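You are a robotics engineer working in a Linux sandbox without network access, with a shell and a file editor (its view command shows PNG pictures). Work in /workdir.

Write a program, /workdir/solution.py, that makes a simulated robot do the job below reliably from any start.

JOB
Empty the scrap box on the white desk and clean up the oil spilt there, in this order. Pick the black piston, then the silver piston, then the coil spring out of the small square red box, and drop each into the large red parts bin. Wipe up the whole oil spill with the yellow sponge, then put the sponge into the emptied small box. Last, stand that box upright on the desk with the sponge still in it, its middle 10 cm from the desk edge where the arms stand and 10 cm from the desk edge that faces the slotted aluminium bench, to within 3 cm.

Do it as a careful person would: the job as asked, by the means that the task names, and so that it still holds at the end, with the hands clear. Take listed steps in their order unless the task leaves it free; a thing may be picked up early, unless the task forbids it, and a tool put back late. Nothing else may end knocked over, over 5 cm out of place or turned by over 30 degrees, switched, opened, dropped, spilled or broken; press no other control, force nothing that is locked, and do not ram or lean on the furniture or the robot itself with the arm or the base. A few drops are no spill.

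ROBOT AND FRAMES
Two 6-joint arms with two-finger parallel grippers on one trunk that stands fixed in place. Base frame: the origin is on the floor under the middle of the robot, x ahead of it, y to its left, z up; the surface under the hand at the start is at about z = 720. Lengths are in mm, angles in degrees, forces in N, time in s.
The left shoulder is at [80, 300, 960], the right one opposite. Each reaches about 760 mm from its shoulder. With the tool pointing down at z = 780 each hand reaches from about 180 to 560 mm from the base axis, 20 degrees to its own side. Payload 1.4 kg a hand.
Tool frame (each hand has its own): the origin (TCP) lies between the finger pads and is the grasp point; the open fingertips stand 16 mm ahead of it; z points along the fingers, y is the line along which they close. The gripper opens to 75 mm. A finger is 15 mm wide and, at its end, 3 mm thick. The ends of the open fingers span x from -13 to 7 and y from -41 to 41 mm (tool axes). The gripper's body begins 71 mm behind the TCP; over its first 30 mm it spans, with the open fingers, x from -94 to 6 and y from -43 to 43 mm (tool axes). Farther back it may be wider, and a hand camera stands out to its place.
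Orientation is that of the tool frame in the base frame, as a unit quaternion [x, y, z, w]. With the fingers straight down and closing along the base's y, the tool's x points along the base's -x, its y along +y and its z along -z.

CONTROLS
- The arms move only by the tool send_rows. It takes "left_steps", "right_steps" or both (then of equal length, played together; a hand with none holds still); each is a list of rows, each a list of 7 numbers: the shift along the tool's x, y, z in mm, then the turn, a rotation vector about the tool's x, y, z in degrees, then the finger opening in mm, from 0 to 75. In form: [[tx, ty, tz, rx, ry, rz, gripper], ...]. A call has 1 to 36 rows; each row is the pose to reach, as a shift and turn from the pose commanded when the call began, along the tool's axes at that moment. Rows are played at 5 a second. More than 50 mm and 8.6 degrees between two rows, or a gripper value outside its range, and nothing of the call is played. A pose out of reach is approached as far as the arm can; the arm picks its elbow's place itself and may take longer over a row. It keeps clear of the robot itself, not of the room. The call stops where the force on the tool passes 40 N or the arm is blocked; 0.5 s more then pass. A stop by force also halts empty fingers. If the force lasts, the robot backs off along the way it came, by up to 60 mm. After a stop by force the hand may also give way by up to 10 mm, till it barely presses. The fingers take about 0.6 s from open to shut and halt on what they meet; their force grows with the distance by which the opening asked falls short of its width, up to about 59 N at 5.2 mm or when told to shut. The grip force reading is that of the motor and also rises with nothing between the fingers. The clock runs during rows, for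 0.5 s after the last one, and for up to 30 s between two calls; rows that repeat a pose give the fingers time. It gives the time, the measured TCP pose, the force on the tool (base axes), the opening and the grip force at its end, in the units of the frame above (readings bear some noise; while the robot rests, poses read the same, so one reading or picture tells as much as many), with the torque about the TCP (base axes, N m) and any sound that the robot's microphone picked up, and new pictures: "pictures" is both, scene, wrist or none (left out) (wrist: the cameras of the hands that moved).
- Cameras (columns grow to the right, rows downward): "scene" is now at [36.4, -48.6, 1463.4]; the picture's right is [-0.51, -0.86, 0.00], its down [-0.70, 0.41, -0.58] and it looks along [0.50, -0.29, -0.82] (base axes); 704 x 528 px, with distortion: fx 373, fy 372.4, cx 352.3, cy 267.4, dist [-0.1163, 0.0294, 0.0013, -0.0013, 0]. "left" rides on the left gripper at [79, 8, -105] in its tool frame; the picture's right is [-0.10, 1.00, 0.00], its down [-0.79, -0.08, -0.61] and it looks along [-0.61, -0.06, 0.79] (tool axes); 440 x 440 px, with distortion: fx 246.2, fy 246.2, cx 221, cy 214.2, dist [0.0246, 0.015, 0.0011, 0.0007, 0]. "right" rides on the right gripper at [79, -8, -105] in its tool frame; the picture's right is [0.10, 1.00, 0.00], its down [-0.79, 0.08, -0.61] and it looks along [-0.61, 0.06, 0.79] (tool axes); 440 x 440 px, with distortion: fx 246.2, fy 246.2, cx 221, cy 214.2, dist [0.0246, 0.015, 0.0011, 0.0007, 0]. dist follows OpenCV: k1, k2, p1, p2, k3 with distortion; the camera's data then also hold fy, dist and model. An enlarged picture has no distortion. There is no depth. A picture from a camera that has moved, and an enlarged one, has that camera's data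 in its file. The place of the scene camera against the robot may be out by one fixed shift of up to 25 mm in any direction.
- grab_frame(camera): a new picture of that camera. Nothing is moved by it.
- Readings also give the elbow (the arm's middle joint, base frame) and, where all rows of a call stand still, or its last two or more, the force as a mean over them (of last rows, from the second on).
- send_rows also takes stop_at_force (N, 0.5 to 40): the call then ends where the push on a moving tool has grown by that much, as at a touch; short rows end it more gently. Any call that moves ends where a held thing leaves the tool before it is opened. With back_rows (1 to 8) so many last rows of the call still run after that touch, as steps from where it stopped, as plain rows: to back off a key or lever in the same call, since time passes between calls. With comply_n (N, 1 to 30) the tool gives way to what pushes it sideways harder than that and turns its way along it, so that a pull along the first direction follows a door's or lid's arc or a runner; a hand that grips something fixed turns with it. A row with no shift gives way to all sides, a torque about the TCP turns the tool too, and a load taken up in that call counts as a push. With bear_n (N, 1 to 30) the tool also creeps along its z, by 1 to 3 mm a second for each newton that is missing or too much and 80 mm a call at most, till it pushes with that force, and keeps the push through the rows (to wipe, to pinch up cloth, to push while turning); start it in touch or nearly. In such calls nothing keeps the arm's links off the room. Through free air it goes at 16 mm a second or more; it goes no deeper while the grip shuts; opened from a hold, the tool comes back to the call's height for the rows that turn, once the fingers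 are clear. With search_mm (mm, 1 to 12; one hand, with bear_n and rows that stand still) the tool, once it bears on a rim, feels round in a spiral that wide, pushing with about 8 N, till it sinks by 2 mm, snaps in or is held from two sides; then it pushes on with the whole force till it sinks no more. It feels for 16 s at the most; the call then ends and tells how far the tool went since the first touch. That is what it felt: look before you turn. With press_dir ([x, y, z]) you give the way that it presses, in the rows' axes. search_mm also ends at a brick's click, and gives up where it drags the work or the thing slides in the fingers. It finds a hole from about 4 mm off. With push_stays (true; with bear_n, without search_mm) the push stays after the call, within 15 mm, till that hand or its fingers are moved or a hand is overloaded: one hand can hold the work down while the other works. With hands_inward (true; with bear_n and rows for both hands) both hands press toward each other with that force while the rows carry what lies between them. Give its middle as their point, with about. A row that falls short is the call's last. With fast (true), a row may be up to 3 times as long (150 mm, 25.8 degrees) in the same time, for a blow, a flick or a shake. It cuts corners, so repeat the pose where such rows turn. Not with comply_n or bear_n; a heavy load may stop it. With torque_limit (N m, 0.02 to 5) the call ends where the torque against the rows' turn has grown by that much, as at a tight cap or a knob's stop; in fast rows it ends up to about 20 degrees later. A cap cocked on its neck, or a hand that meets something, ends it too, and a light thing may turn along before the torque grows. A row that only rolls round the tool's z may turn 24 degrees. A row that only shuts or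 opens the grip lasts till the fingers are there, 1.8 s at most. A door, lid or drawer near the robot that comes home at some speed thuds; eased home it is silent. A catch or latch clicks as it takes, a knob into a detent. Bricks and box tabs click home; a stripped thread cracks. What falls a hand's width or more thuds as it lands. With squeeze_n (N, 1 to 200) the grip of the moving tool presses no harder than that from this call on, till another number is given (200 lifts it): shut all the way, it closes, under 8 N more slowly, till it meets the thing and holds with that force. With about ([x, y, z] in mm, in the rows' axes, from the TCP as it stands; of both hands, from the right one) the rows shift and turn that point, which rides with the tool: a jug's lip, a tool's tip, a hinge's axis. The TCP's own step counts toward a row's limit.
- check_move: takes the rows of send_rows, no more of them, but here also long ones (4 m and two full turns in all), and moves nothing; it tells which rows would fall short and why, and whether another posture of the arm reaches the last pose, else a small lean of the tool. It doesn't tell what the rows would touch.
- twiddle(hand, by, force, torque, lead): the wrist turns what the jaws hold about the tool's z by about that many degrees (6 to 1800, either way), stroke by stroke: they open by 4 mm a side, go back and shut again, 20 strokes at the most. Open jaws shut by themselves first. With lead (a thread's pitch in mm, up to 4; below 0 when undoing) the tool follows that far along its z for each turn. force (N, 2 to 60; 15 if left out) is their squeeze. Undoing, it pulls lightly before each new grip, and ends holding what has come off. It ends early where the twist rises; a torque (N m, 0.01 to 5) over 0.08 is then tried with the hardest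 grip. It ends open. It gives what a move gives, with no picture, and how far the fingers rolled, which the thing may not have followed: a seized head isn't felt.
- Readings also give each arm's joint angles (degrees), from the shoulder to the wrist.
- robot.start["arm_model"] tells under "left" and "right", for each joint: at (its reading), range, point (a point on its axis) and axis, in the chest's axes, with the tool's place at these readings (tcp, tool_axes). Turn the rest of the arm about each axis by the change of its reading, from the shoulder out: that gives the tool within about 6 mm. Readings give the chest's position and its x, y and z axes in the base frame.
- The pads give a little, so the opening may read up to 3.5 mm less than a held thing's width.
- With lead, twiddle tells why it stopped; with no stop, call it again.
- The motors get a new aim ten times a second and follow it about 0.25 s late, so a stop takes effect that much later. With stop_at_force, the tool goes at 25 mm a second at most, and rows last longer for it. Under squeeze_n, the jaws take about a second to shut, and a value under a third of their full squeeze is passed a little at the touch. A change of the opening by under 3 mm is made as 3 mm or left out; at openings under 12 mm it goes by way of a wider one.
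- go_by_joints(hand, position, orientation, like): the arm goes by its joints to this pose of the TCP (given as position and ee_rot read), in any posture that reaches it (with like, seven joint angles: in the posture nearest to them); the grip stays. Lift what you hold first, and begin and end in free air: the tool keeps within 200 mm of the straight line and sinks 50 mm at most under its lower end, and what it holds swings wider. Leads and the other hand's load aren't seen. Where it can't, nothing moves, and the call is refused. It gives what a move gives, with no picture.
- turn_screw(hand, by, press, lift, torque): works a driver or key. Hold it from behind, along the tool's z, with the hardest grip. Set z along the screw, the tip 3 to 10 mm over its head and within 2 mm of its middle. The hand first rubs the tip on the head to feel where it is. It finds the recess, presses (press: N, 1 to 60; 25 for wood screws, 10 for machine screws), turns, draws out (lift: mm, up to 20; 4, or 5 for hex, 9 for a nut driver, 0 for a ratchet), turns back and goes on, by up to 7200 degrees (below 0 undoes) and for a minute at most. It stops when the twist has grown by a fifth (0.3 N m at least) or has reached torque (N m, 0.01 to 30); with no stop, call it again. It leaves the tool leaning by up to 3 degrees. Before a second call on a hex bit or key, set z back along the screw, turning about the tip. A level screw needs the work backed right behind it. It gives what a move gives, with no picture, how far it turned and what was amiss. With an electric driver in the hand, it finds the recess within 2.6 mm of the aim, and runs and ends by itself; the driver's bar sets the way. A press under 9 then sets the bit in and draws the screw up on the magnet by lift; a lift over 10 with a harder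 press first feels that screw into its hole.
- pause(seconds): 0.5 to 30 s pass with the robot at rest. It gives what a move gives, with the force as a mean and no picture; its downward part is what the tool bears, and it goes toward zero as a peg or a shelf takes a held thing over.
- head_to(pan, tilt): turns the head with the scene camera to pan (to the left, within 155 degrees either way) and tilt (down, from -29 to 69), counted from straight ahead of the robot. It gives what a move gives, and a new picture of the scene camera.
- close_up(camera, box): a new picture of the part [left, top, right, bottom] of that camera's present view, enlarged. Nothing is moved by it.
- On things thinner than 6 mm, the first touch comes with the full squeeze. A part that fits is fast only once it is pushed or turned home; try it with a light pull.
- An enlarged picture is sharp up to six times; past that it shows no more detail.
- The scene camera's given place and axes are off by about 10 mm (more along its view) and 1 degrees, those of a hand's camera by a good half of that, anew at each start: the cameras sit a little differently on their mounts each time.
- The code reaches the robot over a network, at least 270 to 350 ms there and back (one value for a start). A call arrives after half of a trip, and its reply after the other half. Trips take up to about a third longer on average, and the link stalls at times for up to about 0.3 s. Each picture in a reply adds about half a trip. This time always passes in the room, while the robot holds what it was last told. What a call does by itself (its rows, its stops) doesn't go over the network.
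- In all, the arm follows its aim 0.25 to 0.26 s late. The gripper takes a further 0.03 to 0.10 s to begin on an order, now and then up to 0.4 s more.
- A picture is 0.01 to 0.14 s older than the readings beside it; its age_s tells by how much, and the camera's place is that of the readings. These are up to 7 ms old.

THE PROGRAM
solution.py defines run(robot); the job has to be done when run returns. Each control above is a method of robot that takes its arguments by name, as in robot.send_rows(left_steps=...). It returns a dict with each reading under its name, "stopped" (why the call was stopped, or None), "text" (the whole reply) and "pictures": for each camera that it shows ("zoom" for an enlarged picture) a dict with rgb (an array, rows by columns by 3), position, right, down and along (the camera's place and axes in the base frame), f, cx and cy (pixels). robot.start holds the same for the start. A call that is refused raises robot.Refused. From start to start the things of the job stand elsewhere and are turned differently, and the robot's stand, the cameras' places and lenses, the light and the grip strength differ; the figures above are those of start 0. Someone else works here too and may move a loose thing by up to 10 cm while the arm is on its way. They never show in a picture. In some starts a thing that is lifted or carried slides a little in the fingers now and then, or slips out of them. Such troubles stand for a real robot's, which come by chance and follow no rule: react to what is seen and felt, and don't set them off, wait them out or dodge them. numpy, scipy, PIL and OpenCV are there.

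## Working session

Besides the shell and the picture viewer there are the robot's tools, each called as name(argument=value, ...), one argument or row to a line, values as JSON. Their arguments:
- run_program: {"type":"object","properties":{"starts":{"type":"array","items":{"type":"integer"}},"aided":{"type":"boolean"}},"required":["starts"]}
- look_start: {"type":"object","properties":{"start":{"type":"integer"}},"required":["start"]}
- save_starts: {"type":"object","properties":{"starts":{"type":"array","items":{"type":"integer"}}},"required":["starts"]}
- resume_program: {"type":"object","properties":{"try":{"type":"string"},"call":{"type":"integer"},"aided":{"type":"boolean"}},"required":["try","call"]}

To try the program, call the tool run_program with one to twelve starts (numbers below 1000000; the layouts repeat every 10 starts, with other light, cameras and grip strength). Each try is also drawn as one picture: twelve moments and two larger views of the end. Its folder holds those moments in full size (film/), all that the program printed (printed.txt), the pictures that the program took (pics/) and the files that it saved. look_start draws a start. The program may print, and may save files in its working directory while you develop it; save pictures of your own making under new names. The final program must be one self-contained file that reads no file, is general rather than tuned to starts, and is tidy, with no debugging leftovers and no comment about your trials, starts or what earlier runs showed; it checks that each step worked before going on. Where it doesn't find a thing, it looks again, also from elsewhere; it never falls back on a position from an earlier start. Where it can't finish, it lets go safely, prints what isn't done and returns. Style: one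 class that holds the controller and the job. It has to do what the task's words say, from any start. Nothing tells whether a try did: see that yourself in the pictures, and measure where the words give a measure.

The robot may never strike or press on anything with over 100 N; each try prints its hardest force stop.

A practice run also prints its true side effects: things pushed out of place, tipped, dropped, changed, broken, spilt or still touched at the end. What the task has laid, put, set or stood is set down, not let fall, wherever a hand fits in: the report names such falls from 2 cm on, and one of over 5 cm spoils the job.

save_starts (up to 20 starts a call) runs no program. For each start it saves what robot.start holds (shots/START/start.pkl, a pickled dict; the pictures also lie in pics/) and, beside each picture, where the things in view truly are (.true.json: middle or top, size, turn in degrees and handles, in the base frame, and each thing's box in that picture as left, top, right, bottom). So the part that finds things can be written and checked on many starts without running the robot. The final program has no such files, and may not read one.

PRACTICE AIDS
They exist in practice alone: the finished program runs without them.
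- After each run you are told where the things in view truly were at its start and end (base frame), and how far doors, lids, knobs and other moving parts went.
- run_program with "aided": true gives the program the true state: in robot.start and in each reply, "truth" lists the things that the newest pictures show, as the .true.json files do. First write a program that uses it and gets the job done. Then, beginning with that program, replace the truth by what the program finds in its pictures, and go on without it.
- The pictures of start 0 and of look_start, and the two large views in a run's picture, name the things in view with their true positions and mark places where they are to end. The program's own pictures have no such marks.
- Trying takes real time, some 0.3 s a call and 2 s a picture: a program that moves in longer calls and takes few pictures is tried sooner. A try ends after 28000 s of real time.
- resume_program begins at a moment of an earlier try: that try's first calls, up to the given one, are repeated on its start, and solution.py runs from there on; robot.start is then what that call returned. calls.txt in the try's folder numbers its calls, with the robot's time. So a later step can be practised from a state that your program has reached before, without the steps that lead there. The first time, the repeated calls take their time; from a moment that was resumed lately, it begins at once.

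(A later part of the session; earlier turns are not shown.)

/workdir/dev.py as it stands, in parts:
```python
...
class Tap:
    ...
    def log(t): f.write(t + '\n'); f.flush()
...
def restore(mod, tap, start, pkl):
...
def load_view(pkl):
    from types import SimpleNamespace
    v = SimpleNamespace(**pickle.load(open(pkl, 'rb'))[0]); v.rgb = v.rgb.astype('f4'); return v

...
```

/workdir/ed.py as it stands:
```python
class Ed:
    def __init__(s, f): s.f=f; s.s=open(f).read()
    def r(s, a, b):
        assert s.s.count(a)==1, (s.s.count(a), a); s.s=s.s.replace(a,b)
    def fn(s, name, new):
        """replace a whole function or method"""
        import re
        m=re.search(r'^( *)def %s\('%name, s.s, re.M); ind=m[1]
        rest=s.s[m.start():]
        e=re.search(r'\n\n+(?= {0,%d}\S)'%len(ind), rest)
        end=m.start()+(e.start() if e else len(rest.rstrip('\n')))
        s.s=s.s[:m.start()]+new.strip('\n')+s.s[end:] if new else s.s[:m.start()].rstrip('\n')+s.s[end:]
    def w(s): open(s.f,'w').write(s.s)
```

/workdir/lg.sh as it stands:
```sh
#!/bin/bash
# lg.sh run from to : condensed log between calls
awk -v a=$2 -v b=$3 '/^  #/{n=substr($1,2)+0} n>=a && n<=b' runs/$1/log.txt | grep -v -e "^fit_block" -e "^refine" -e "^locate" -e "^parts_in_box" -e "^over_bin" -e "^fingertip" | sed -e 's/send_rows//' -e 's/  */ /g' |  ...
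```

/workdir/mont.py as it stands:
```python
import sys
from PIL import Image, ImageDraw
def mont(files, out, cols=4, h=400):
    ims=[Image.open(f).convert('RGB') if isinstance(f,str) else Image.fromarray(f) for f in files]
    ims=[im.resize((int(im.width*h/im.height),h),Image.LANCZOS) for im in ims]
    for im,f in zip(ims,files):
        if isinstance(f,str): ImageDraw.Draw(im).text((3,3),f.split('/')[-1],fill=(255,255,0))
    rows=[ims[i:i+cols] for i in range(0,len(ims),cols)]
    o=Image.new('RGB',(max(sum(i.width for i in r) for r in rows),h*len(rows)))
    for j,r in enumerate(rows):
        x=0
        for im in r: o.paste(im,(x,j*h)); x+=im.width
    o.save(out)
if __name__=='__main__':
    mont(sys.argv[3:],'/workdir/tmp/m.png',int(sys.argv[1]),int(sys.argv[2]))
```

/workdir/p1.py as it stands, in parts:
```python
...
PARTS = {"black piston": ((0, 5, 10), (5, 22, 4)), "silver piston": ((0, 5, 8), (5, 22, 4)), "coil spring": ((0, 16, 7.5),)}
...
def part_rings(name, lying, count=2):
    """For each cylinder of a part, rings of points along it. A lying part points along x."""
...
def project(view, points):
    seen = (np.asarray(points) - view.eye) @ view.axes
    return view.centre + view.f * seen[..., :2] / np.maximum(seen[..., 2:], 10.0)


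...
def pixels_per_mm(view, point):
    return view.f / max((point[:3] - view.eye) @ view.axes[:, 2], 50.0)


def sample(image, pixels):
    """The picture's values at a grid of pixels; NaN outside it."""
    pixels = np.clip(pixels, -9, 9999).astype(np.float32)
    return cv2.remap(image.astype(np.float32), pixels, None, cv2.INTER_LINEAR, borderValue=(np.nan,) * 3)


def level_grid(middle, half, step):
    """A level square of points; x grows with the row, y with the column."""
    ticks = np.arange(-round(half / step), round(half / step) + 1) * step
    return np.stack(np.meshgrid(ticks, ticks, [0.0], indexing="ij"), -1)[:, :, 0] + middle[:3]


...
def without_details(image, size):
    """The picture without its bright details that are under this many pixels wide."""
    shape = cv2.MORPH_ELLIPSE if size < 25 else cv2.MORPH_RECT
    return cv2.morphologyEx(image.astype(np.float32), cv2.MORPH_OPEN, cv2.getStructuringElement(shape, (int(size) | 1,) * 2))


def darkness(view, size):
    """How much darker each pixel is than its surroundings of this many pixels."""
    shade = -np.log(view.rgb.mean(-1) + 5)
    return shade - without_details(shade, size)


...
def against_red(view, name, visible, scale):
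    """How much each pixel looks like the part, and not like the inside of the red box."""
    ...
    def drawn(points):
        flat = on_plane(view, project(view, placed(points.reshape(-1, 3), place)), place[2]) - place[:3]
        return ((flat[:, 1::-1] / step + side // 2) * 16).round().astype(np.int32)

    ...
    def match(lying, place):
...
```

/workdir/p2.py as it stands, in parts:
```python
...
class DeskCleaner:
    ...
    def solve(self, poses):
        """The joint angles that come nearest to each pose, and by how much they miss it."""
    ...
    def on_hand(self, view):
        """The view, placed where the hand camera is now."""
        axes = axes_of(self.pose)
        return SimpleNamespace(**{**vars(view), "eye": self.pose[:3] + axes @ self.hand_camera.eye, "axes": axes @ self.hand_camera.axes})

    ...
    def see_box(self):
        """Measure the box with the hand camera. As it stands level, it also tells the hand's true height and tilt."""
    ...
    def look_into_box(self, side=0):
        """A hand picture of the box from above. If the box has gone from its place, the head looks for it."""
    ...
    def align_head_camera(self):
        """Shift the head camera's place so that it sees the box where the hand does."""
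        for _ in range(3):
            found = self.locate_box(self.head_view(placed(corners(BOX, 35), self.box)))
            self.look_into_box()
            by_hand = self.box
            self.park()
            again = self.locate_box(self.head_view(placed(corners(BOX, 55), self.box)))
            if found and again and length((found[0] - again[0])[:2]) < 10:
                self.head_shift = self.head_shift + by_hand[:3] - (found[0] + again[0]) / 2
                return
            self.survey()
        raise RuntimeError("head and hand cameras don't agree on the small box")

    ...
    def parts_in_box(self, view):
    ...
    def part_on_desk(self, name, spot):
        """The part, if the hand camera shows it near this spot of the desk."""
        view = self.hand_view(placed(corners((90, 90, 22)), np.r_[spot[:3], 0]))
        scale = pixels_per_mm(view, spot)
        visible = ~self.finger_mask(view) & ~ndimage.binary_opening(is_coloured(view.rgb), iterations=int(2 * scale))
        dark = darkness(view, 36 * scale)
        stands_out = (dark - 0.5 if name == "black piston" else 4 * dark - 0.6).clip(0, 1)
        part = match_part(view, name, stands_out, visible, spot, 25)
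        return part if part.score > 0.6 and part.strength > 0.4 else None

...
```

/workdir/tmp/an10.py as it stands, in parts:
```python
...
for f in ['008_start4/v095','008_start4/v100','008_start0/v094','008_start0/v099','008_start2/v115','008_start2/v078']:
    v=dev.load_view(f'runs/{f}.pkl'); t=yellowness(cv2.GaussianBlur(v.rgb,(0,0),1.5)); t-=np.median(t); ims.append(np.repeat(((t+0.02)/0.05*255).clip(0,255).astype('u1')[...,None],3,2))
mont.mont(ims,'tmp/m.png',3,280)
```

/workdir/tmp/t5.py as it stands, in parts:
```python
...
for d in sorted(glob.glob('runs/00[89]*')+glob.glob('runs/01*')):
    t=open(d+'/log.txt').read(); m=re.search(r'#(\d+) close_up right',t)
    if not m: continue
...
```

View /workdir/tmp/m.png

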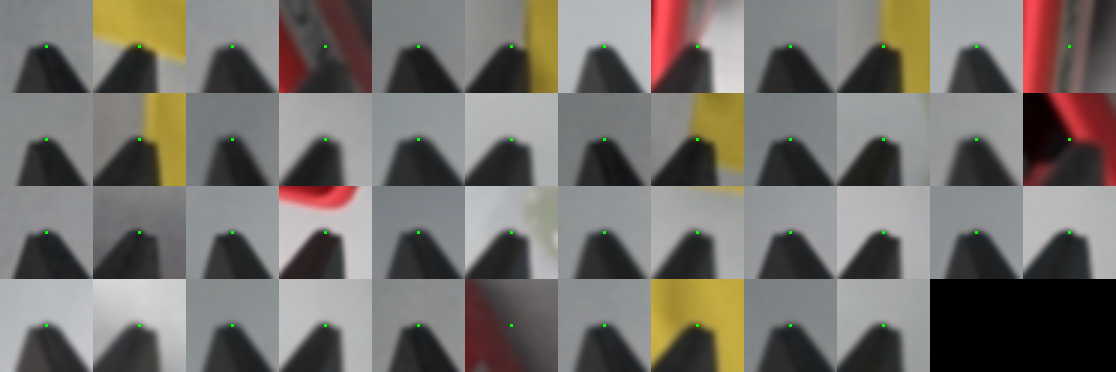

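```bash
cd /workdir && ./lg.sh 012_start22 108 127 170 | grep -v -e INHAND -e "close_up" -e "^ move" | grep -v "^ #" ; echo; ./lg.sh 012_start21 116 131 170 | grep -v -e INHAND -e "close_up" -e "^ #"; echo;  ./lg.sh 012_start21 143 186 170 | grep -v -e INHAND -e "close_up" -e "^ move" -e "^ #" -e see_box -e "^rim" -e "^look" -e "^survey" -e "^sponge_in"; ls runs/012_start22/v1[12]*.jpg runs/012_start21/v1[2-8]*.jpg | tr '\n' ' ' | sed 's/runs.012_start//g'
```

```text
 TRUTH coil spring [ 456. -243. 749. 0. 15.] -144.0
see_box True [ 431.3 -234.9 720. 35.2] rise -4.3 slant [-0.2 2.8 -0. ]
 TRUTH coil spring [ 456. -243. 793. 0. 15.] -144.0
leave_box() -> None
pick_part((coil spring, False, [ 458.1 -240.4 724. 0. ], 0.85, 0.98), (), True) -> True
plan_drop() -> [638.6 -70.7 841.7 22.5 45. 0. ]
SLIP coil spring
 TRUTH large piston [ 670. -154. 731. 0. 109.] 124.0
 TRUTH parts bin [654. -69. 782. 18. 0.] 18.0
 TRUTH small piston [695. -46. 735. 0. 0.] -103.0
 TRUTH coil spring [ 406. -143. 728. 0. 90.] -116.0
travel([638.6 -70.7 899. 22.5 45. 0. ]) -> False
drop_into_bin() -> False
look_at([ 431.3 -234.9 720. 35.2], 58, 0) -> None
see_box True [ 435. -236. 720. 35.4] rise 2.7 slant [ 1.4 2.8 -0. ]
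look_into_box(0) -> <view>
match_part -> (coil spring, False, [ 397.5 -216. 724. 0. ], 0.04, 0.01)
sponge_in_box(<view>) -> False
survey() -> <view>
stray_spots(<view>) -> ([ 403.9 -135.3 720. ])
look_at([ 403.9 -135.3 720. ], 35, 0) -> None
match_part -> (coil spring, True, [ 404.9 -130.3 720. 160. ], 0.89, 1.58)
part_on_desk(coil spring, [ 403.9 -135.3 720. ]) -> (coil spring, True, [ 404.9 -130.3 720. 160. ], 0.89, 1.58)
find_part(coil spring, 0) -> ((coil spring, True, [ 404.9 -130.3 720. 160. ], 0.89, 1.58), (), False)
rim() -> <(208, 3)>
plan_pinch((coil spring, True, [ 404.9 -130.3 720. 160. ], 0.89, 1.58), ()) -> ([ 404.1 -131.6 738.5 60. 0. 0. ], 31.00)
match_part -> (coil spring, True, [ 405.9 -131.3 720. 150. ], 0.84, 1.46)
part_on_desk(coil spring, [ 404.9 -130.3 720. 160. ]) -> (coil spring, True, [ 405.9 -131.3 720. 150. ], 0.84, 1.46)
match_part -> (coil spring, True, [ 386.9 -118.8 720. 155. ], 0.86, 0.64)
part_on_desk(coil spring, [ 404.9 -130.3 720. 160. ]) -> (coil spring, True, [ 386.9 -118.8 720. 155. ], 0.86, 0.64)
home_in([ 404.1 -131.6 738.5 60. 0. 0. ], [ 404.9 -130.3 720. 160. ], fn, ([-0. -0. 53.5 0. 0. 0. ], [-0. -0. 17. 0. 0. 0.])) -> None
pick_part((coil spring, True, [ 404.9 -130.3 720. 160. ], 0.89, 1.58), (), False) -> False
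look_at([ 433.6 -235.5 720. 37.3], 58, 70) -> None

 move to [ 616.8 -125.9 899. -14.6 35.1 0.3] err [-1.6 -1.3 -1. 0.1 0. -0. ] True
drop_into_bin() -> True
scrap_part(silver piston) -> None
 move to [ 341.5 -217.1 817.7 14.3 0. 0. ] err [ 0. 1.4 2.8 0.2 0.1 -0.1] True
look_at([ 322.4 -233.1 720. -15. ], 58, 0) -> None
see_box True [ 322.2 -233.1 720. -11.2] rise 3.0 slant [-1. -2.3 -0. ]
look_into_box(0) -> <view>
match_part -> (coil spring, False, [ 302.7 -245.6 724. 0. ], 0.86, 0.96)
find_part(coil spring, 0) -> ((coil spring, False, [ 302.7 -245.6 724. 0. ], 0.86, 0.96), (), True)
rim() -> <(208, 3)>
plan_pinch((coil spring, False, [ 302.7 -245.6 724. 0. ], 0.86, 0.96), ()) -> ([ 301.3 -242.9 744.2 -2.4 0. -14. ], 23.00)
 TRUTH coil spring [ 320. -221. 732. 0. 0.] 87.0
 move to [ 301.5 -238.7 792. -2.4 0. -14. ] err [-1.2 0. 1.3 0. -0.1 -0. ] True
see_box True [ 319.8 -233.5 720. -11.2] rise 2.4 slant [-1. -2.1 -0. ]
 move to [ 299.1 -239.2 760.7 -2.4 0. -14. ] err [-0.1 -0.4 1.7 0. -0.1 -0.2] True
see_box True [ 319.7 -234. 720. -11.1] rise 2.1 slant [-1. -1.6 0. ]
home_in([ 301.3 -242.9 744.2 -2.4 0. -14. ], [ 322.2 -233.1 720. -11.2], fn, ([ 0.2 4.1 47.8 0. 0. 0. ], [ 0.2 4.1 16.5 0. 0. 0. ])) -> [ 298.9 -243.8 744.2 -2.2 0. -14. 
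 TRUTH coil spring [ 319. -223. 733. 0. 12.] 88.0
 move to [ 298.9 -243.8 744.2 -2.2 0. -14. ] err [-2.4 -1.3 4.9 0. -0.5 -0.4] True
 TRUTH coil spring [ 319. -223. 733. 0. 14.] 88.0
 move to [ 298.9 -243.8 744.2 -2.2 0. -14. ] err [-2.9 -0.3 4.7 0.4 -0.8 -0.2] True
 TRUTH coil spring [ 319. -223. 734. 0. 16.] 88.0
 move to [ 298.9 -243.8 744.2 -2.2 0. -14. ] err [-2.8 -1.7 4.3 0.2 -0.6 -0.4] True
 TRUTH coil spring [ 319. -226. 732. 0. 0.] 89.0
 TRUTH reject box [ 320. -238. 740. 80. 0.] 80.0
 TRUTH coil spring [ 317. -221. 732. 0. 0.] 93.0
 TRUTH reject box [ 318. -233. 740. 84. 0.] 84.0
take_hold(coil spring, [ 302.7 -245.6 724. 0. ], <(36, 3)>) -> False
 move to [ 296. -247.9 761.8 -2.3 -0.6 -14.8] err [ 0. 1.4 0.9 -0.1 -0.1 0.2] True
see_box True [ 316.2 -234.8 720. -5. ] rise 1.9 slant [-1.5 -1.5 0. ]
 move to [ 295.8 -246.4 805. -2.4 -0.9 -15.2] err [-1. -1.1 -0.1 -0.1 -0.2 -0. ] True
leave_box() -> None
pick_part((coil spring, False, [ 302.7 -245.6 724. 0. ], 0.86, 0.96), (), True) -> False

 TRUTH coil spring [ 318. -223. 749. 0. 1.] 92.0
 TRUTH coil spring [ 319. -223. 793. 0. 1.] 92.0
leave_box() -> None
pick_part((coil spring, False, [ 317.6 -223.4 724. 0. ], 0.86, 0.80), (), True) -> True
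plan_drop() -> [ 635.3 -138.4 843.7 15.2 35. 0. ]
SLIP coil spring
 TRUTH coil spring [ 303. -254. 732. 0. 90.] -101.0
travel([ 635.3 -138.4 899. 15.2 35. 0. ]) -> False
drop_into_bin() -> False
match_part -> (coil spring, False, [ 306.5 -257.9 724. 0. ], 0.52, 0.36)
stray_spots(<view>) -> ([ 383.8 -116.5 720. ])
match_part -> (coil spring, True, [ 380.3 -106.5 720. 35. ], 0.85, 0.35)
part_on_desk(coil spring, [ 383.8 -116.5 720. ]) -> None
find_part(coil spring, 70) -> None
match_part -> (coil spring, True, [ 302.4 -256.7 724. 10. ], 0.59, 0.30)
stray_spots(<view>) -> ([ 383.8 -116.5 720. ])
match_part -> (coil spring, True, [ 378.8 -107.5 720. 30. ], 0.76, 0.60)
part_on_desk(coil spring, [ 383.8 -116.5 720. ]) -> (coil spring, True, [ 378.8 -107.5 720. 30. ], 0.76, 0.60)
find_part(coil spring, -70) -> ((coil spring, True, [ 378.8 -107.5 720. 30. ], 0.76, 0.60), (), False)
plan_pinch((coil spring, True, [ 378.8 -107.5 720. 30. ], 0.76, 0.60), ()) -> ([ 377.5 -108.2 738.5 30. 0. 0. ], 28.00)
match_part -> (coil spring, True, [ 383.3 -116. 720. 115. ], 0.87, 0.55)
part_on_desk(coil spring, [ 378.8 -107.5 720. 30. ]) -> (coil spring, True, [ 383.3 -116. 720. 115. ], 0.87, 0.55)
match_part -> (coil spring, True, [ 383.8 -117. 720. 135. ], 0.84, 0.55)
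part_on_desk(coil spring, [ 378.8 -107.5 720. 30. ]) -> (coil spring, True, [ 383.8 -117. 720. 135. ], 0.84, 0.55)
match_part -> (coil spring, True, [371.3 -93. 720. 115. ], 0.85, 0.82)
part_on_desk(coil spring, [ 378.8 -107.5 720. 30. ]) -> (coil spring, True, [371.3 -93. 720. 115. ], 0.85, 0.82)
match_part -> (coil spring, True, [ 379.8 -110. 720. 140. ], 0.83, 0.69)
part_on_desk(coil spring, [ 378.8 -107.5 720. 30. ]) -> (coil spring, True, [ 379.8 -110. 720. 140. ], 0.83, 0.69)
match_part -> (coil spring, True, [379.3 -96. 720. 80. ], 0.91, 0.81)
part_on_desk(coil spring, [ 378.8 -107.5 720. 30. ]) -> (coil spring, True, [379.3 -96. 720. 80. ], 0.91, 0.81)
home_in([ 377.5 -108.2 738.5 30. 0. 0. ], [ 378.8 -107.5 720. 30. ], fn, ([-0. -0. 53.5 0. 0. 0. ], [-0. -0. 17. 0. 0. 0.])) -> [378. -96.7 738.5 30. 0. 0. ]
take_hold(coil spring, [ 378.8 -107.5 720. 30. ], <(36, 3)>) -> False
pick_part((coil spring, True, [ 378.8 -107.5 720. 30. ], 0.76, 0.60), (), False) -> False
match_part -> (coil spring, True, [ 306.7 -258.2 724. 100. ], 0.48, 0.19)
stray_spots(<view>) -> ([ 385.3 -114. 720. ])
match_part -> (coil spring, True, [ 388.8 -118.5 720. 110. ], 0.67, 0.16)
part_on_desk(coil spring, [ 385.3 -114. 720. ]) -> None
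find_part(coil spring, 0) -> None
21/v121.jpg 21/v123.jpg 21/v130.jpg 21/v133.jpg 21/v136.jpg 21/v138.jpg 21/v140.jpg 21/v144.jpg 21/v152.jpg 21/v154.jpg 21/v156.jpg 21/v159.jpg 21/v161.jpg 21/v163.jpg 21/v167.jpg 21/v169.jpg 21/v171.jpg 21/v173.jpg 21/v175.jpg 21/v182.jpg 21/v184.jpg 21/v186.jpg 21/v188.jpg 22/v116.jpg 22/v118.jpg 22/v120.jpg 22/v123.jpg 22/v125.jpg 22/v128.jpg 
```

```bash
cd /workdir && python3 mont.py 4 380 runs/012_start22/v1{20,23,25}.jpg runs/012_start21/v1{21,52,59,82,56}.jpg
```

```text
(no output)
```

View /workdir/tmp/m.png

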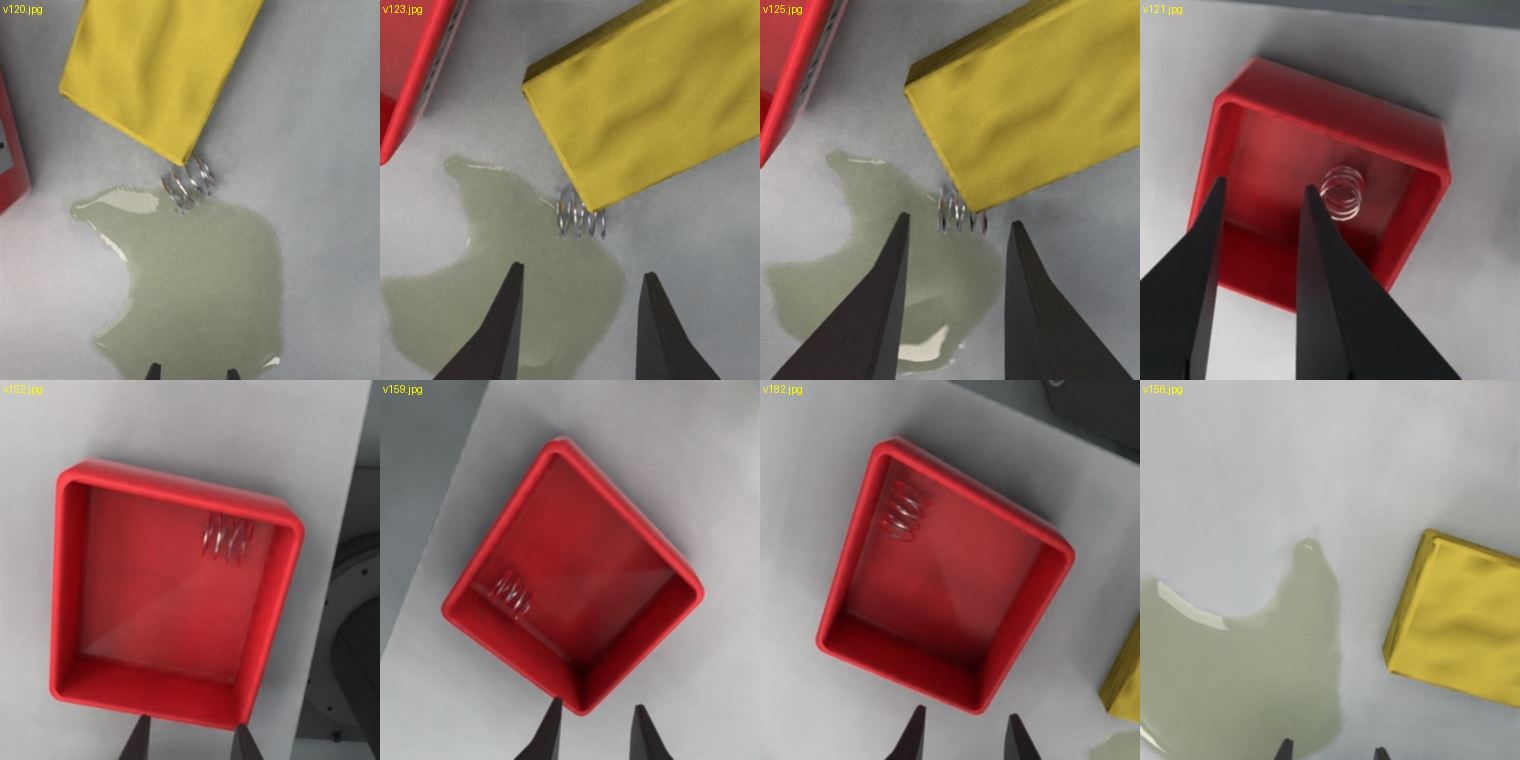

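```bash
cd /workdir && cat > tmp/t6.py <<'EOF'
import sys,glob,re,pickle; sys.path.insert(0,'/workdir')
import dev
from mont import mont
exec(open('p1.py').read()+open('p2.py').read())
cases=[('012_start22/v120',[405,-130.3,727]),('012_start22/v123',[406,-131.3,727]),('012_start22/v125',[406,-131.3,727]),('012_start21/v121',[302.7,-245.6,732]),('012_start21/v152',[305,-256,731]),('012_start21/v159',[303,-256,731]),('012_start21/v182',[305,-256,731]),('012_start21/v156',[383,-116,720])]
rows=[[],[],[]]
for f,p in cases:
    v=dev.load_view(f'runs/{f}.pkl'); p=np.array(p,float); s=pixels_per_mm(v,p)
    at=project(v,level_grid(p,22,0.25))
    rows[0].append(np.nan_to_num(sample(v.rgb,at)).clip(0,255).astype('u1'))
    sh=np.log(v.rgb+30)
    k=int(3*s)|1
    w=np.max([-without_details(-sh[...,c],k)-without_details(sh[...,c],k) for c in (0,1)],0)
    rows[1].append(np.repeat((np.nan_to_num(sample(w,at))*600).clip(0,255).astype('u1')[...,None],3,2))
    med=np.log(cv2.medianBlur(v.rgb.clip(0,255).astype('u1'),int(4*s)|1)+30.)
    w=abs(sh-med).max(-1)
    rows[2].append(np.repeat((np.nan_to_num(sample(w,at))*1200).clip(0,255).astype('u1')[...,None],3,2))
mont(sum(rows,[]),'tmp/m.png',len(cases),177)
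EOF
python3 tmp/t6.py
```

```text
(no output)
```

View /workdir/tmp/m.png

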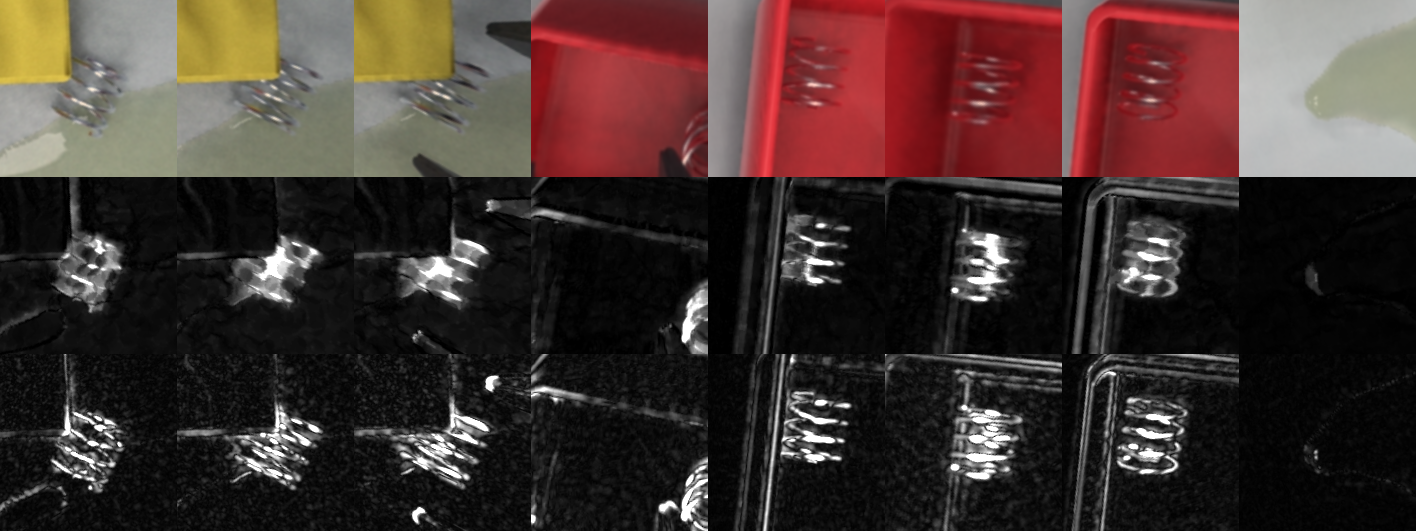

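```bash
cd /workdir && cp p1.py tmp/p1_old.py && cp p2.py tmp/p2_old.py && python3 - <<'EOF'
from ed import Ed
e=Ed('p1.py')
e.fn('against_red','''def likeness(view, name, visible, scale, in_box):
    """How much each pixel looks like the part, and not like the inside of the red box or the desk."""
    red, green = view.rgb[..., 0], view.rgb[..., 1]
    if name == "coil spring":
        wires = [-without_details(-shade, 3 * scale) - without_details(shade, 3 * scale) for shade in np.log([red + 30, green + 30])]
        return (5 * (np.max(wires, 0) - 2 * np.median(wires))).clip(0, 1)
    if not in_box:
        dark = darkness(view, 36 * scale)
        return (dark - 0.5 if name == "black piston" else 4 * dark - 0.6).clip(0, 1)
    level = np.percentile(red[visible], 75)
    if name == "black piston":
        return (2 - (red - green) / (0.11 * level)).clip(0, 1) * (red < 0.55 * level)
    green = np.where(visible, green, 255)
    return (2 * (without_details(green, 1.8 * scale) - without_details(green, 24 * scale)) / level - 0.2).clip(0, 1)


def stripes(view, visible, middle):
    """The direction across the fine lines around a point, and how parallel they are, from 0 to 1."""
    patch = sample(np.where(visible, np.log(view.rgb[..., 1] + 30), np.nan), project(view, level_grid(middle, 10, 0.25)))
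    dx, dy = np.nan_to_num(np.gradient(patch))
    doubled = (dx + 1j * dy) ** 2
    return np.angle(doubled.sum(), deg=True) / 2, abs(doubled.sum()) / (abs(doubled).sum() + 1e-9)
''')
e.r('''    if name == "coil spring":
        rings = part_rings(name, lying, 11)[0]
        for i, ring in enumerate(rings * 0.93 + rings.mean((0, 1)) * 0.07):
            cv2.polylines(canvas, [drawn(ring)], True, 1.0 if lying or i > 8 else 0.6, 1, shift=4)
''','''    if name == "coil spring":
        rings = part_rings(name, lying, 16)[0]
        cv2.polylines(canvas, [drawn(ring) for ring in rings * 0.93 + rings.mean((0, 1)) * 0.07], True, 1.0, 2, shift=4)
''')
e.r('''    yaws = range(0, 180 if name == "coil spring" else 360, 20)
    lying = max((match(True, np.r_[middle[:3], yaw]) for yaw in yaws), key=lambda part: part.score)
''','''    if name == "coil spring":
        yaw, parallel = stripes(view, visible, upright.place + [0, 0, 8, 0])
        return match(True, np.r_[upright.place[:3], yaw]) if parallel > 0.45 else upright
    lying = max((match(True, np.r_[middle[:3], yaw]) for yaw in range(0, 360, 20)), key=lambda part: part.score)
''')
e.w()
e=Ed('p2.py')
e.r("against_red(view, name, visible, scale)","likeness(view, name, visible, scale, True)")
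e.r('''        dark = darkness(view, 36 * scale)
        stands_out = (dark - 0.5 if name == "black piston" else 4 * dark - 0.6).clip(0, 1)
        part = match_part(view, name, stands_out, visible, spot, 25)
''','''        part = match_part(view, name, likeness(view, name, visible, scale, False), visible, spot, 25)
''')
e.w()
EOF
cat > tparts.py <<'EOF'
"""Replay part finding on saved views. usage: tparts.py name box|desk runs..."""
import sys,glob,re,pickle; sys.path.insert(0,'/workdir')
import dev
exec(open('p1.py').read()+open('p2.py').read())
want,mode=sys.argv[1:3]
TN={'large piston':'black piston','small piston':'silver piston'}
last={}
_s=stripes
def stripes(*a):
    r=_s(*a); last['par']=r[1]; return r
_m=match_part
def match_part(*a):
    r=_m(*a); last[r.name]=r; return r
for d in sys.argv[3:]:
    truth={}; n=0; out=[]
    for l in open(d+'/log.txt'):
        m=re.match(r'  #(\d+) close_up right',l)
        if m: n=int(m[1])
        m=re.match(r'   TRUTH ([a-z ]*) \[(.*)\] ?(.*)',l)
        if m: truth[TN.get(m[1],m[1])]=np.array(m[2].split()+[m[3] or 0],float)
        if (mode=='box' and l.startswith('look_into_box') and not l.startswith('look_into_box()')) or (mode=='desk' and l.startswith('part_on_desk('+want)):
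            f=f'{d}/v{n:03d}.pkl'; job=dev.restore(globals(),None,0,f); v=job.on_hand(dev.load_view(f))
            name=[p for p in PARTS if p.startswith(want)][0]
            if name not in job.parts: continue
            if mode=='box':
                job.hand_view=lambda p: v; v=job.see_box(); ok=name in job.parts_in_box(v); off=job.box[:2]-truth['reject box'][:2]
            else:
                spot=np.array(re.search(r'\[(.*?)\]',l)[1].split(),float); ok=bool(job.part_on_desk(name,spot)); off=0
            p=last[name]; t=truth[name]
            e=p.place[:2]-t[:2]-off
            out.append(f"{n}:{'' if ok else 'NO '}{'L%d'%p.place[3] if p.lying else 'U'}{'' if p.lying==(t[4]>45) else '?'} {e[0]:.0f},{e[1]:.0f} {p.score:.2f}/{p.strength:.2f}"+(f"/{last['par']:.2f}" if want=='coil' else ''))
    if out: print(d[5:].replace('_start','/'),' | '.join(out).replace('0.','.'))
EOF
python3 tparts.py coil box runs/010* runs/012_start2[123]; python3 tparts.py coil desk runs/012*;  python3 tparts.py silver desk runs/012*; python3 tparts.py black desk runs/012*
```

```text
010/1 15:U 0,-0 .92/.79/.20 | 33:U 1,-0 .91/.75/.20 | 55:U 1,-0 .91/.74/.22
010/10 15:U 2,0 .89/.76/.20 | 33:U 1,0 .95/.94/.12 | 52:U 2,0 .96/.97/.05
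010/11 15:U 0,-0 .94/.86/.18 | 34:U 0,-0 .93/.81/.22 | 52:U 0,-0 .93/.84/.25
010/12 16:U -0,-0 .93/.88/.08 | 37:U 0,-1 .92/.87/.26 | 57:U 0,-0 .92/.87/.20
010/13 18:U -1,1 .95/.97/.18 | 41:U -0,0 .94/.96/.13 | 62:U -0,1 .95/.98/.15
010/14 15:U -0,0 .96/.98/.09 | 34:U -0,0 .94/1.00/.07 | 53:U 0,0 .95/.99/.12
010/17 16:U 0,1 .92/.79/.15 | 35:U 0,1 .94/.82/.17 | 54:U 0,0 .92/.79/.18
010/6 14:U 0,0 .90/.78/.10 | 34:U -0,0 .90/.90/.08 | 56:U 0,0 .92/.81/.09
010/8 16:U 0,-1 .94/.97/.22 | 37:U 0,-0 .93/.92/.10 | 57:U 0,-0 .95/.96/.19
010/9 15:U 0,0 .94/.84/.08 | 34:U 0,0 .95/.87/.13 | 54:U 0,0 .94/.83/.18
012/21 16:U 0,-0 .91/.76/.17 | 32:U 0,-0 .87/.71/.17 | 55:U 0,-0 .91/.77/.15 | 71:U 0,-0 .90/.72/.19 | 89:U 0,-0 .95/.90/.15 | 118:U 0,0 .89/.73/.16 | 133:U 0,-1 .94/.82/.19 | 152:L-8 0,-0 .87/.53/.74 | 159:L-6 -0,0 .91/.68/.66 | 182:L-8 0,0 .85/.47/.59 | 188:L-7 0,0 .87/.56/.65 | 195:L-7 -0,0 .91/.67/.67 | 209:L-9 -0,0 .85/.46/.61
012/22 18:U -0,0 .95/.98/.17 | 37:U -0,-0 .95/.98/.07 | 61:U 0,-0 .95/.98/.03 | 77:U 1,0 .95/.98/.04 | 97:U -0,0 .95/.99/.03 | 116:NO U? 53,-68 .70/.18/.33 | 128:NO U? 37,-59 .63/.16/.10 | 142:NO U? 34,-131 .73/.22/.10 | 156:NO U? 68,-110 .72/.23/.22 | 166:NO U? 48,-64 .67/.16/.24 | 180:NO U? 37,-130 .74/.22/.13 | 196:NO U? 68,-108 .72/.22/.14
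012/23 15:U -0,1 .95/.91/.15 | 33:U -0,1 .93/.95/.01 | 46:U -1,1 .95/.93/.22 | 79:U -0,1 .93/.90/.06 | 98:U -0,1 .92/.93/.01 | 102:U -1,1 .93/.92/.26 | 125:U -0,1 .94/.95/.04 | 148:NO U -150,-18 .76/.25/.16Traceback (most recent call last):
  File "/workdir/tparts.py", line 28, in <module>
    spot=np.array(re.search(r'\[(.*?)\]',l)[1].split(),float); ok=bool(job.part_on_desk(name,spot)); off=0
                                                                       ~~~~~~~~~~~~~~~~^^^^^^^^^^^
  File "<string>", line 978, in part_on_desk
  File "<string>", line 695, in hand_view
  File "<string>", line 680, in close_up
AttributeError: 'NoneType' object has no attribute 'close_up'
Traceback (most recent call last):
  File "/workdir/tparts.py", line 28, in <module>
    spot=np.array(re.search(r'\[(.*?)\]',l)[1].split(),float); ok=bool(job.part_on_desk(name,spot)); off=0
                                                                       ~~~~~~~~~~~~~~~~^^^^^^^^^^^
  File "<string>", line 978, in part_on_desk
  File "<string>", line 695, in hand_view
  File "<string>", line 680, in close_up
AttributeError: 'NoneType' object has no attribute 'close_up'
Traceback (most recent call last):
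  File "/workdir/tparts.py", line 28, in <module>
    spot=np.array(re.search(r'\[(.*?)\]',l)[1].split(),float); ok=bool(job.part_on_desk(name,spot)); off=0
                                                                       ~~~~~~~~~~~~~~~~^^^^^^^^^^^
  File "<string>", line 978, in part_on_desk
  File "<string>", line 695, in hand_view
  File "<string>", line 680, in close_up
AttributeError: 'NoneType' object has no attribute 'close_up'
```

```bash
cd /workdir && sed -i 's/^                spot=np.array(re.search/                job.hand_view=lambda p: v; spot=np.array(re.search/' tparts.py;  python3 tparts.py coil desk runs/012*;  python3 tparts.py silver desk runs/012*; python3 tparts.py black desk runs/012*; python3 tparts.py silver box runs/012_start2[123]; python3 tparts.py black box runs/012_start2[1239]
```

```text
012/21 156:NO U? 85,126 .34/.05/.17 | 163:NO U? 78,142 .50/.25/.37 | 167:NO U? 80,134 .31/.04/.18 | 169:NO U? 80,134 .22/.03/.17 | 171:NO U? 78,134 .24/.03/.06 | 173:NO U? 77,137 .33/.05/.07 | 175:NO U? 65,136 .28/.04/.16 | 186:NO L67 83,136 .37/.07/.51 | 192:NO U? 78,132 .34/.06/.32 | 199:NO L10 82,153 .35/.08/.60 | 202:NO U? 73,138 .23/.03/.42 | 206:NO U? 63,132 .24/.03/.29 | 213:NO L67 84,136 .37/.07/.53
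012/22 120:L-25 -1,12 .85/.48/.53 | 123:L-27 -0,13 .92/.74/.75 | 125:L-25 -1,11 .93/.76/.81 | 132:L-26 -5,14 .87/.63/.65 | 135:L-28 -1,9 .92/.68/.76 | 137:L-27 -1,9 .93/.72/.75 | 139:L-26 -2,9 .92/.70/.82 | 146:L-27 2,6 .84/.46/.57 | 149:L-25 -0,12 .90/.71/.71 | 151:L-27 -1,12 .92/.75/.69 | 153:L-26 -1,10 .93/.77/.77 | 160:L-25 -0,13 .86/.48/.57 | 163:L-28 0,13 .93/.74/.75 | 170:L-27 -5,15 .87/.64/.66 | 173:L-27 -1,10 .93/.77/.74 | 175:L-26 -1,10 .91/.71/.75 | 177:L-25 -2,10 .92/.70/.77 | 184:L-27 2,5 .85/.45/.56 | 187:L-26 0,12 .90/.69/.71 | 189:L-25 -0,12 .91/.71/.70 | 191:L-25 -1,10 .92/.75/.79 | 193:L-25 -1,9 .88/.67/.74 | 200:L-26 -0,12 .84/.44/.54 | 203:L-26 -1,13 .93/.75/.76 | 205:L-25 -1,11 .93/.78/.81
012/23 152:U 17,8 .95/.96/.39
012/21 75:U? -1,-2 .87/.89 | 80:L40 4,-6 .85/.65 | 82:L205 9,-6 .86/.79 | 86:L130 24,23 .88/.78 | 93:U? -2,-0 .87/.88 | 96:L75 1,0 .85/.66 | 101:L30 4,-6 .85/.70 | 103:L215 10,-3 .86/.86 | 105:L35 9,-2 .87/.76
012/21 36:U 1,1 .97/.87 | 39:U 1,-0 .95/.86 | 42:U 1,-0 .95/.84
012/22 41:U 4,2 .97/.89 | 46:U 4,3 .97/.90 | 50:U 3,4 .97/.90
012/23 37:L195 15,9 .96/.91 | 40:L195 3,0 .95/.87 | 50:L195 17,13 .96/.89 | 55:L195 4,-0 .94/.87 | 59:L195 3,0 .96/.91 | 62:L195 3,3 .96/.93
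012/21 16:U -0,-0 .95/.84 | 32:U -0,0 .94/.81 | 55:U -0,-0 .93/.79 | 71:NO U? -178,-71 .63/.28 | 89:NO U? -181,-68 .66/.24
012/22 18:U 0,0 .96/.87 | 37:U -0,0 .96/.85 | 61:U -0,0 .96/.86 | 77:L5 -1,-0 .81/.53
012/23 15:U 1,0 .97/.93 | 33:U 1,0 .96/.87 | 46:U 1,0 .96/.83 | 79:U 0,0 .97/.91 | 98:NO L285 2,0 .76/.36 | 102:L280 2,0 .80/.46
012/21 16:U 1,0 .92/.80 | 32:NO U -124,-25 .05/.01
012/22 18:U 1,1 .92/.78 | 37:NO U -59,-22 .01/.00
012/23 15:U -1,-0 .92/.78 | 33:NO U? -72,-46 .09/.01 | 46:NO U? -80,-46 .01/.00
012/29 16:U 0,-0 .92/.79 | 33:NO L125? -28,-140 .63/.18 | 37:NO L275? -38,-152 .22/.04 | 41:NO U -27,-148 .01/.00 | 45:NO L125? -28,-140 .68/.24 | 49:NO L190? -46,-145 .20/.04 | 53:NO U -26,-148 .01/.00 | 57:NO L125? -29,-139 .65/.20
```

```bash
cd /workdir && f() { ./lg.sh $1 $2 $3 150 | grep -v -e INHAND -e "close_up" -e "^ #" -e see_box -e "^rim" -e "^look" -e "^survey" -e "^sponge_in" -e "^match" -e "^find_part" -e "^home_in"; }; f 012_start21 65 87 | grep -v "^ move" ; echo;  f 012_start23 26 43; echo; f 012_start29 27 30
```

```text
 TRUTH small piston [ 310. -215. 790. 0. 7.] 76.0
leave_box() -> None
pick_part((silver piston, False, [ 308.6 -213.3 724. 0. ], 0.94, 0.80), ((coil spring, False, [ 302.6 -245.3 724. 0. ], 0.87, 0.93)), True) -> True
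plan_drop() -> [ 632.9 -138.4 843.7 15.2 35. 0. ]
SLIP silver piston
 TRUTH small piston [ 430. -180. 726. 0. 103.] -133.0
 TRUTH small piston [ 440. -166. 726. 0. 103.] -161.0
travel([ 632.9 -138.4 899. 15.2 35. 0. ]) -> False
 TRUTH small piston [ 481. -175. 726. 0. 103.] 125.0
drop_into_bin() -> False
stray_spots(<view>) -> ([ 480.1 -178.4 720. ], [ 382.7 -116.2 720. ])
part_on_desk(silver piston, [ 480.1 -178.4 720. ]) -> (silver piston, False, [ 479.6 -176.9 720. 0. ], 0.87, 0.89)
plan_pinch((silver piston, False, [ 479.6 -176.9 720. 0. ], 0.87, 0.89), ()) -> ([ 479.3 -178.9 746.4 121.3 0. -7. ], 21.00)
part_on_desk(silver piston, [ 479.6 -176.9 720. 0. ]) -> (silver piston, True, [ 489.1 -177.4 720. 35. ], 0.85, 0.68)
part_on_desk(silver piston, [ 479.6 -176.9 720. 0. ]) -> (silver piston, True, [ 490.1 -181.4 720. 205. ], 0.86, 0.79)
part_on_desk(silver piston, [ 479.6 -176.9 720. 0. ]) -> (silver piston, True, [ 504.6 -151.9 720. 130. ], 0.88, 0.78)
pick_part((silver piston, False, [ 479.6 -176.9 720. 0. ], 0.87, 0.89), (), False) -> False

 TRUTH large piston [ 507. -269. 789. 0. 8.] -99.0
 move to [ 510. -268.9 805. -11.4 -0.2 6.5] err [-0.4 -0.2 -2.2 0. -0.5 -0. ] True
leave_box() -> None
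pick_part((black piston, False, [ 512.3 -267.6 724. 0. ], 0.92, 0.78), ((silver piston, False, [ 539.3 -305.6 724. 0. ], 0.97, 0.93), (coil spring, Fa
plan_drop() -> [ 754.1 -136.6 861.6 14.1 65. 0. ]
SLIP black piston
 TRUTH large piston [ 624. -223. 727. 0. 109.] -80.0
 move to [ 754.1 -136.6 899. 14.1 65. 0. ] err [-140.4 -78.2 7.1 -8.9 -22.8 2.2] False
travel([ 754.1 -136.6 899. 14.1 65. 0. ]) -> False
drop_into_bin() -> False
 move to [ 613.8 -214.9 921. 5.3 42.2 2.3] err [-0.4 0.5 -8.5 -0. -0.5 -0.1] True
 move to [ 613.8 -214.9 921. 5.3 42.2 2.3] err [ 0.2 -0.7 -0.9 0.1 -0.4 -0. ] True
 move to [ 543.2 -278.3 799.9 1.8 0. 0. ] err [ 1.4 0.9 5.6 0.2 0.7 -0.3] True
 move to [ 300. -420. 960. -25. 15. 0.] err [-0.8 0.6 1.3 0.3 0.1 -0. ] True
stray_spots(<view>) -> ([ 627.3 -215.2 720. ])
 move to [ 637.8 -206.8 840.5 8.5 24. 0. ] err [-1.4 -2. -1.7 -0.3 -0.3 -0. ] True
part_on_desk(black piston, [ 627.3 -215.2 720. ]) -> (black piston, True, [ 639.3 -214.2 720. 195. ], 0.96, 0.91)
plan_pinch((black piston, True, [ 639.3 -214.2 720. 195. ], 0.96, 0.91), ()) -> ([ 636.3 -213.4 741.5 -75. 0. 14. ], 37.00)
 move to [ 632.3 -214.5 792. -75. 0. 14. ] err [ 0.2 -0.7 0. 0. 0.2 0.3] True
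part_on_desk(black piston, [ 639.3 -214.2 720. 195. ]) -> (black piston, True, [ 627.3 -222.7 720. 195. ], 0.95, 0.87)
 move to [ 620.3 -223. 792. -75. 0. 14. ] err [ -5.8 -0.9 -11.2 0.2 0.1 -1.2] True
settle([ 620.3 -223. 792. -75. 0. 14. ]) -> False
 move to [ 614.5 -223.9 830.8 -74.8 0.1 12.8] err [-3.7 -0.9 -7.7 -0.1 -0. -0.7] True
 move to [ 614.5 -223.9 830.8 -74.8 0.1 12.8] err [-2.4 0.7 -0.4 0.4 -0. -0.3] True
pick_part((black piston, True, [ 639.3 -214.2 720. 195. ], 0.96, 0.91), (), False) -> False

 TRUTH large piston [ 309. -359. 789. 0. 5.] -42.0
 move to [ 310.3 -362.5 805. -36.3 -0.5 -6.1] err [-1.2 -0.2 -1.1 -0.1 -0.1 -0.1] True
leave_box() -> None
pick_part((black piston, False, [ 312.1 -363.4 724. 0. ], 0.92, 0.79), ((silver piston, False, [ 358.1 -360.4 724. 0. ], 0.90, 0.69), (coil spring, Fa
plan_drop() -> [ 628.5 -183. 820.3 12.2 25. 0. ]
SLIP black piston
 TRUTH large piston [ 310. -184. 18. 0. 4.] 53.0
 TRUTH large piston [ 393. -211. 11. 0. 0.] 94.0
 move to [ 628.5 -183. 899. 12.2 25. 0. ] err [-363.8 -164.8 31.5 -24. -12.4 -3.3] False
travel([ 628.5 -183. 899. 12.2 25. 0. ]) -> False
drop_into_bin() -> False
```

```bash
cd /workdir && cat > tmp/t6.py <<'EOF'
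import sys,glob,re,pickle; sys.path.insert(0,'/workdir')
import dev
from mont import mont
exec(open('p1.py').read()+open('p2.py').read())
cases=[(f'012_start21/v{n:03d}',[483,-177,727]) for n in (75,80,82,86,96,105)]+[('012_start22/v077',None),('012_start23/v098',None),('012_start23/v102',None)]
rows=[[],[],[]]
for f,p in cases:
    job=dev.restore(globals(),None,0,f'runs/{f}.pkl'); v=dev.load_view(f'runs/{f}.pkl'); box=p is None
    if box:
        t=open(f'runs/{f[:-5]}/log.txt').read(); t=t[t.find(f'#{int(f[-3:])} '):]; p=re.search(r'match_part -> \(silver piston, \w*, \[(.*?)\]',t)[1].split()[:3]
    p=np.array(p,float); s=pixels_per_mm(v,p)
    at=project(v,level_grid(p,22,0.25))
    rows[0].append(np.nan_to_num(sample(v.rgb,at)).clip(0,255).astype('u1'))
    sh=np.log(v.rgb+30)
    w=likeness(v,'silver piston',np.ones((440,440),bool),s,box)
    rows[1].append(np.repeat((np.nan_to_num(sample(w,at))*255).clip(0,255).astype('u1')[...,None],3,2))
    k=int(7*s)|1
    w=np.max([-without_details(-sh[...,c],k)-without_details(sh[...,c],k) for c in (0,1)],0)
    rows[2].append(np.repeat((np.nan_to_num(sample(w,at))*600).clip(0,255).astype('u1')[...,None],3,2))
mont(sum(rows,[]),'tmp/m.png',len(cases),177)
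job=dev.restore(globals(),None,0,f'runs/012_start23/v040.pkl')
print(job.joints, job.lag, job.solve(np.array([job.pose,[620.3,-223,792,-75,0,14]])))
EOF
python3 tmp/t6.py; ./lg.sh 012_start23 39 42 | grep "^ #"
```

```text
[ 3.6 66.4 47.8 47.5 88.  78.8] [-0.1  0.8 -1.2  0.5 -0.3  0.3] (array([[ 3.7, 66.3, 48.1, 47.4, 88.1, 78.9],
       [ 2.8, 62.5, 55.4, 44.2, 87.7, 78. ]]), array([0., 0.]))
 #39 [29] t=97.0 p=[632.5, -215.2, 790.7] F=[-4.4, 0.3, 1.9] w=37.1/0.1 
 #40 close_up right [133, 64, 292, 224]
 #41 [8] t=100.3 p=[614.5, -223.9, 779.5] F=[6.6, 0.9, -1.6] w=37.1/0.0 
 #42 [10] t=103.2 p=[610.8, -224.8, 821.8] F=[0.2, 0.0, -2.8] w=37.1/0.1 
```

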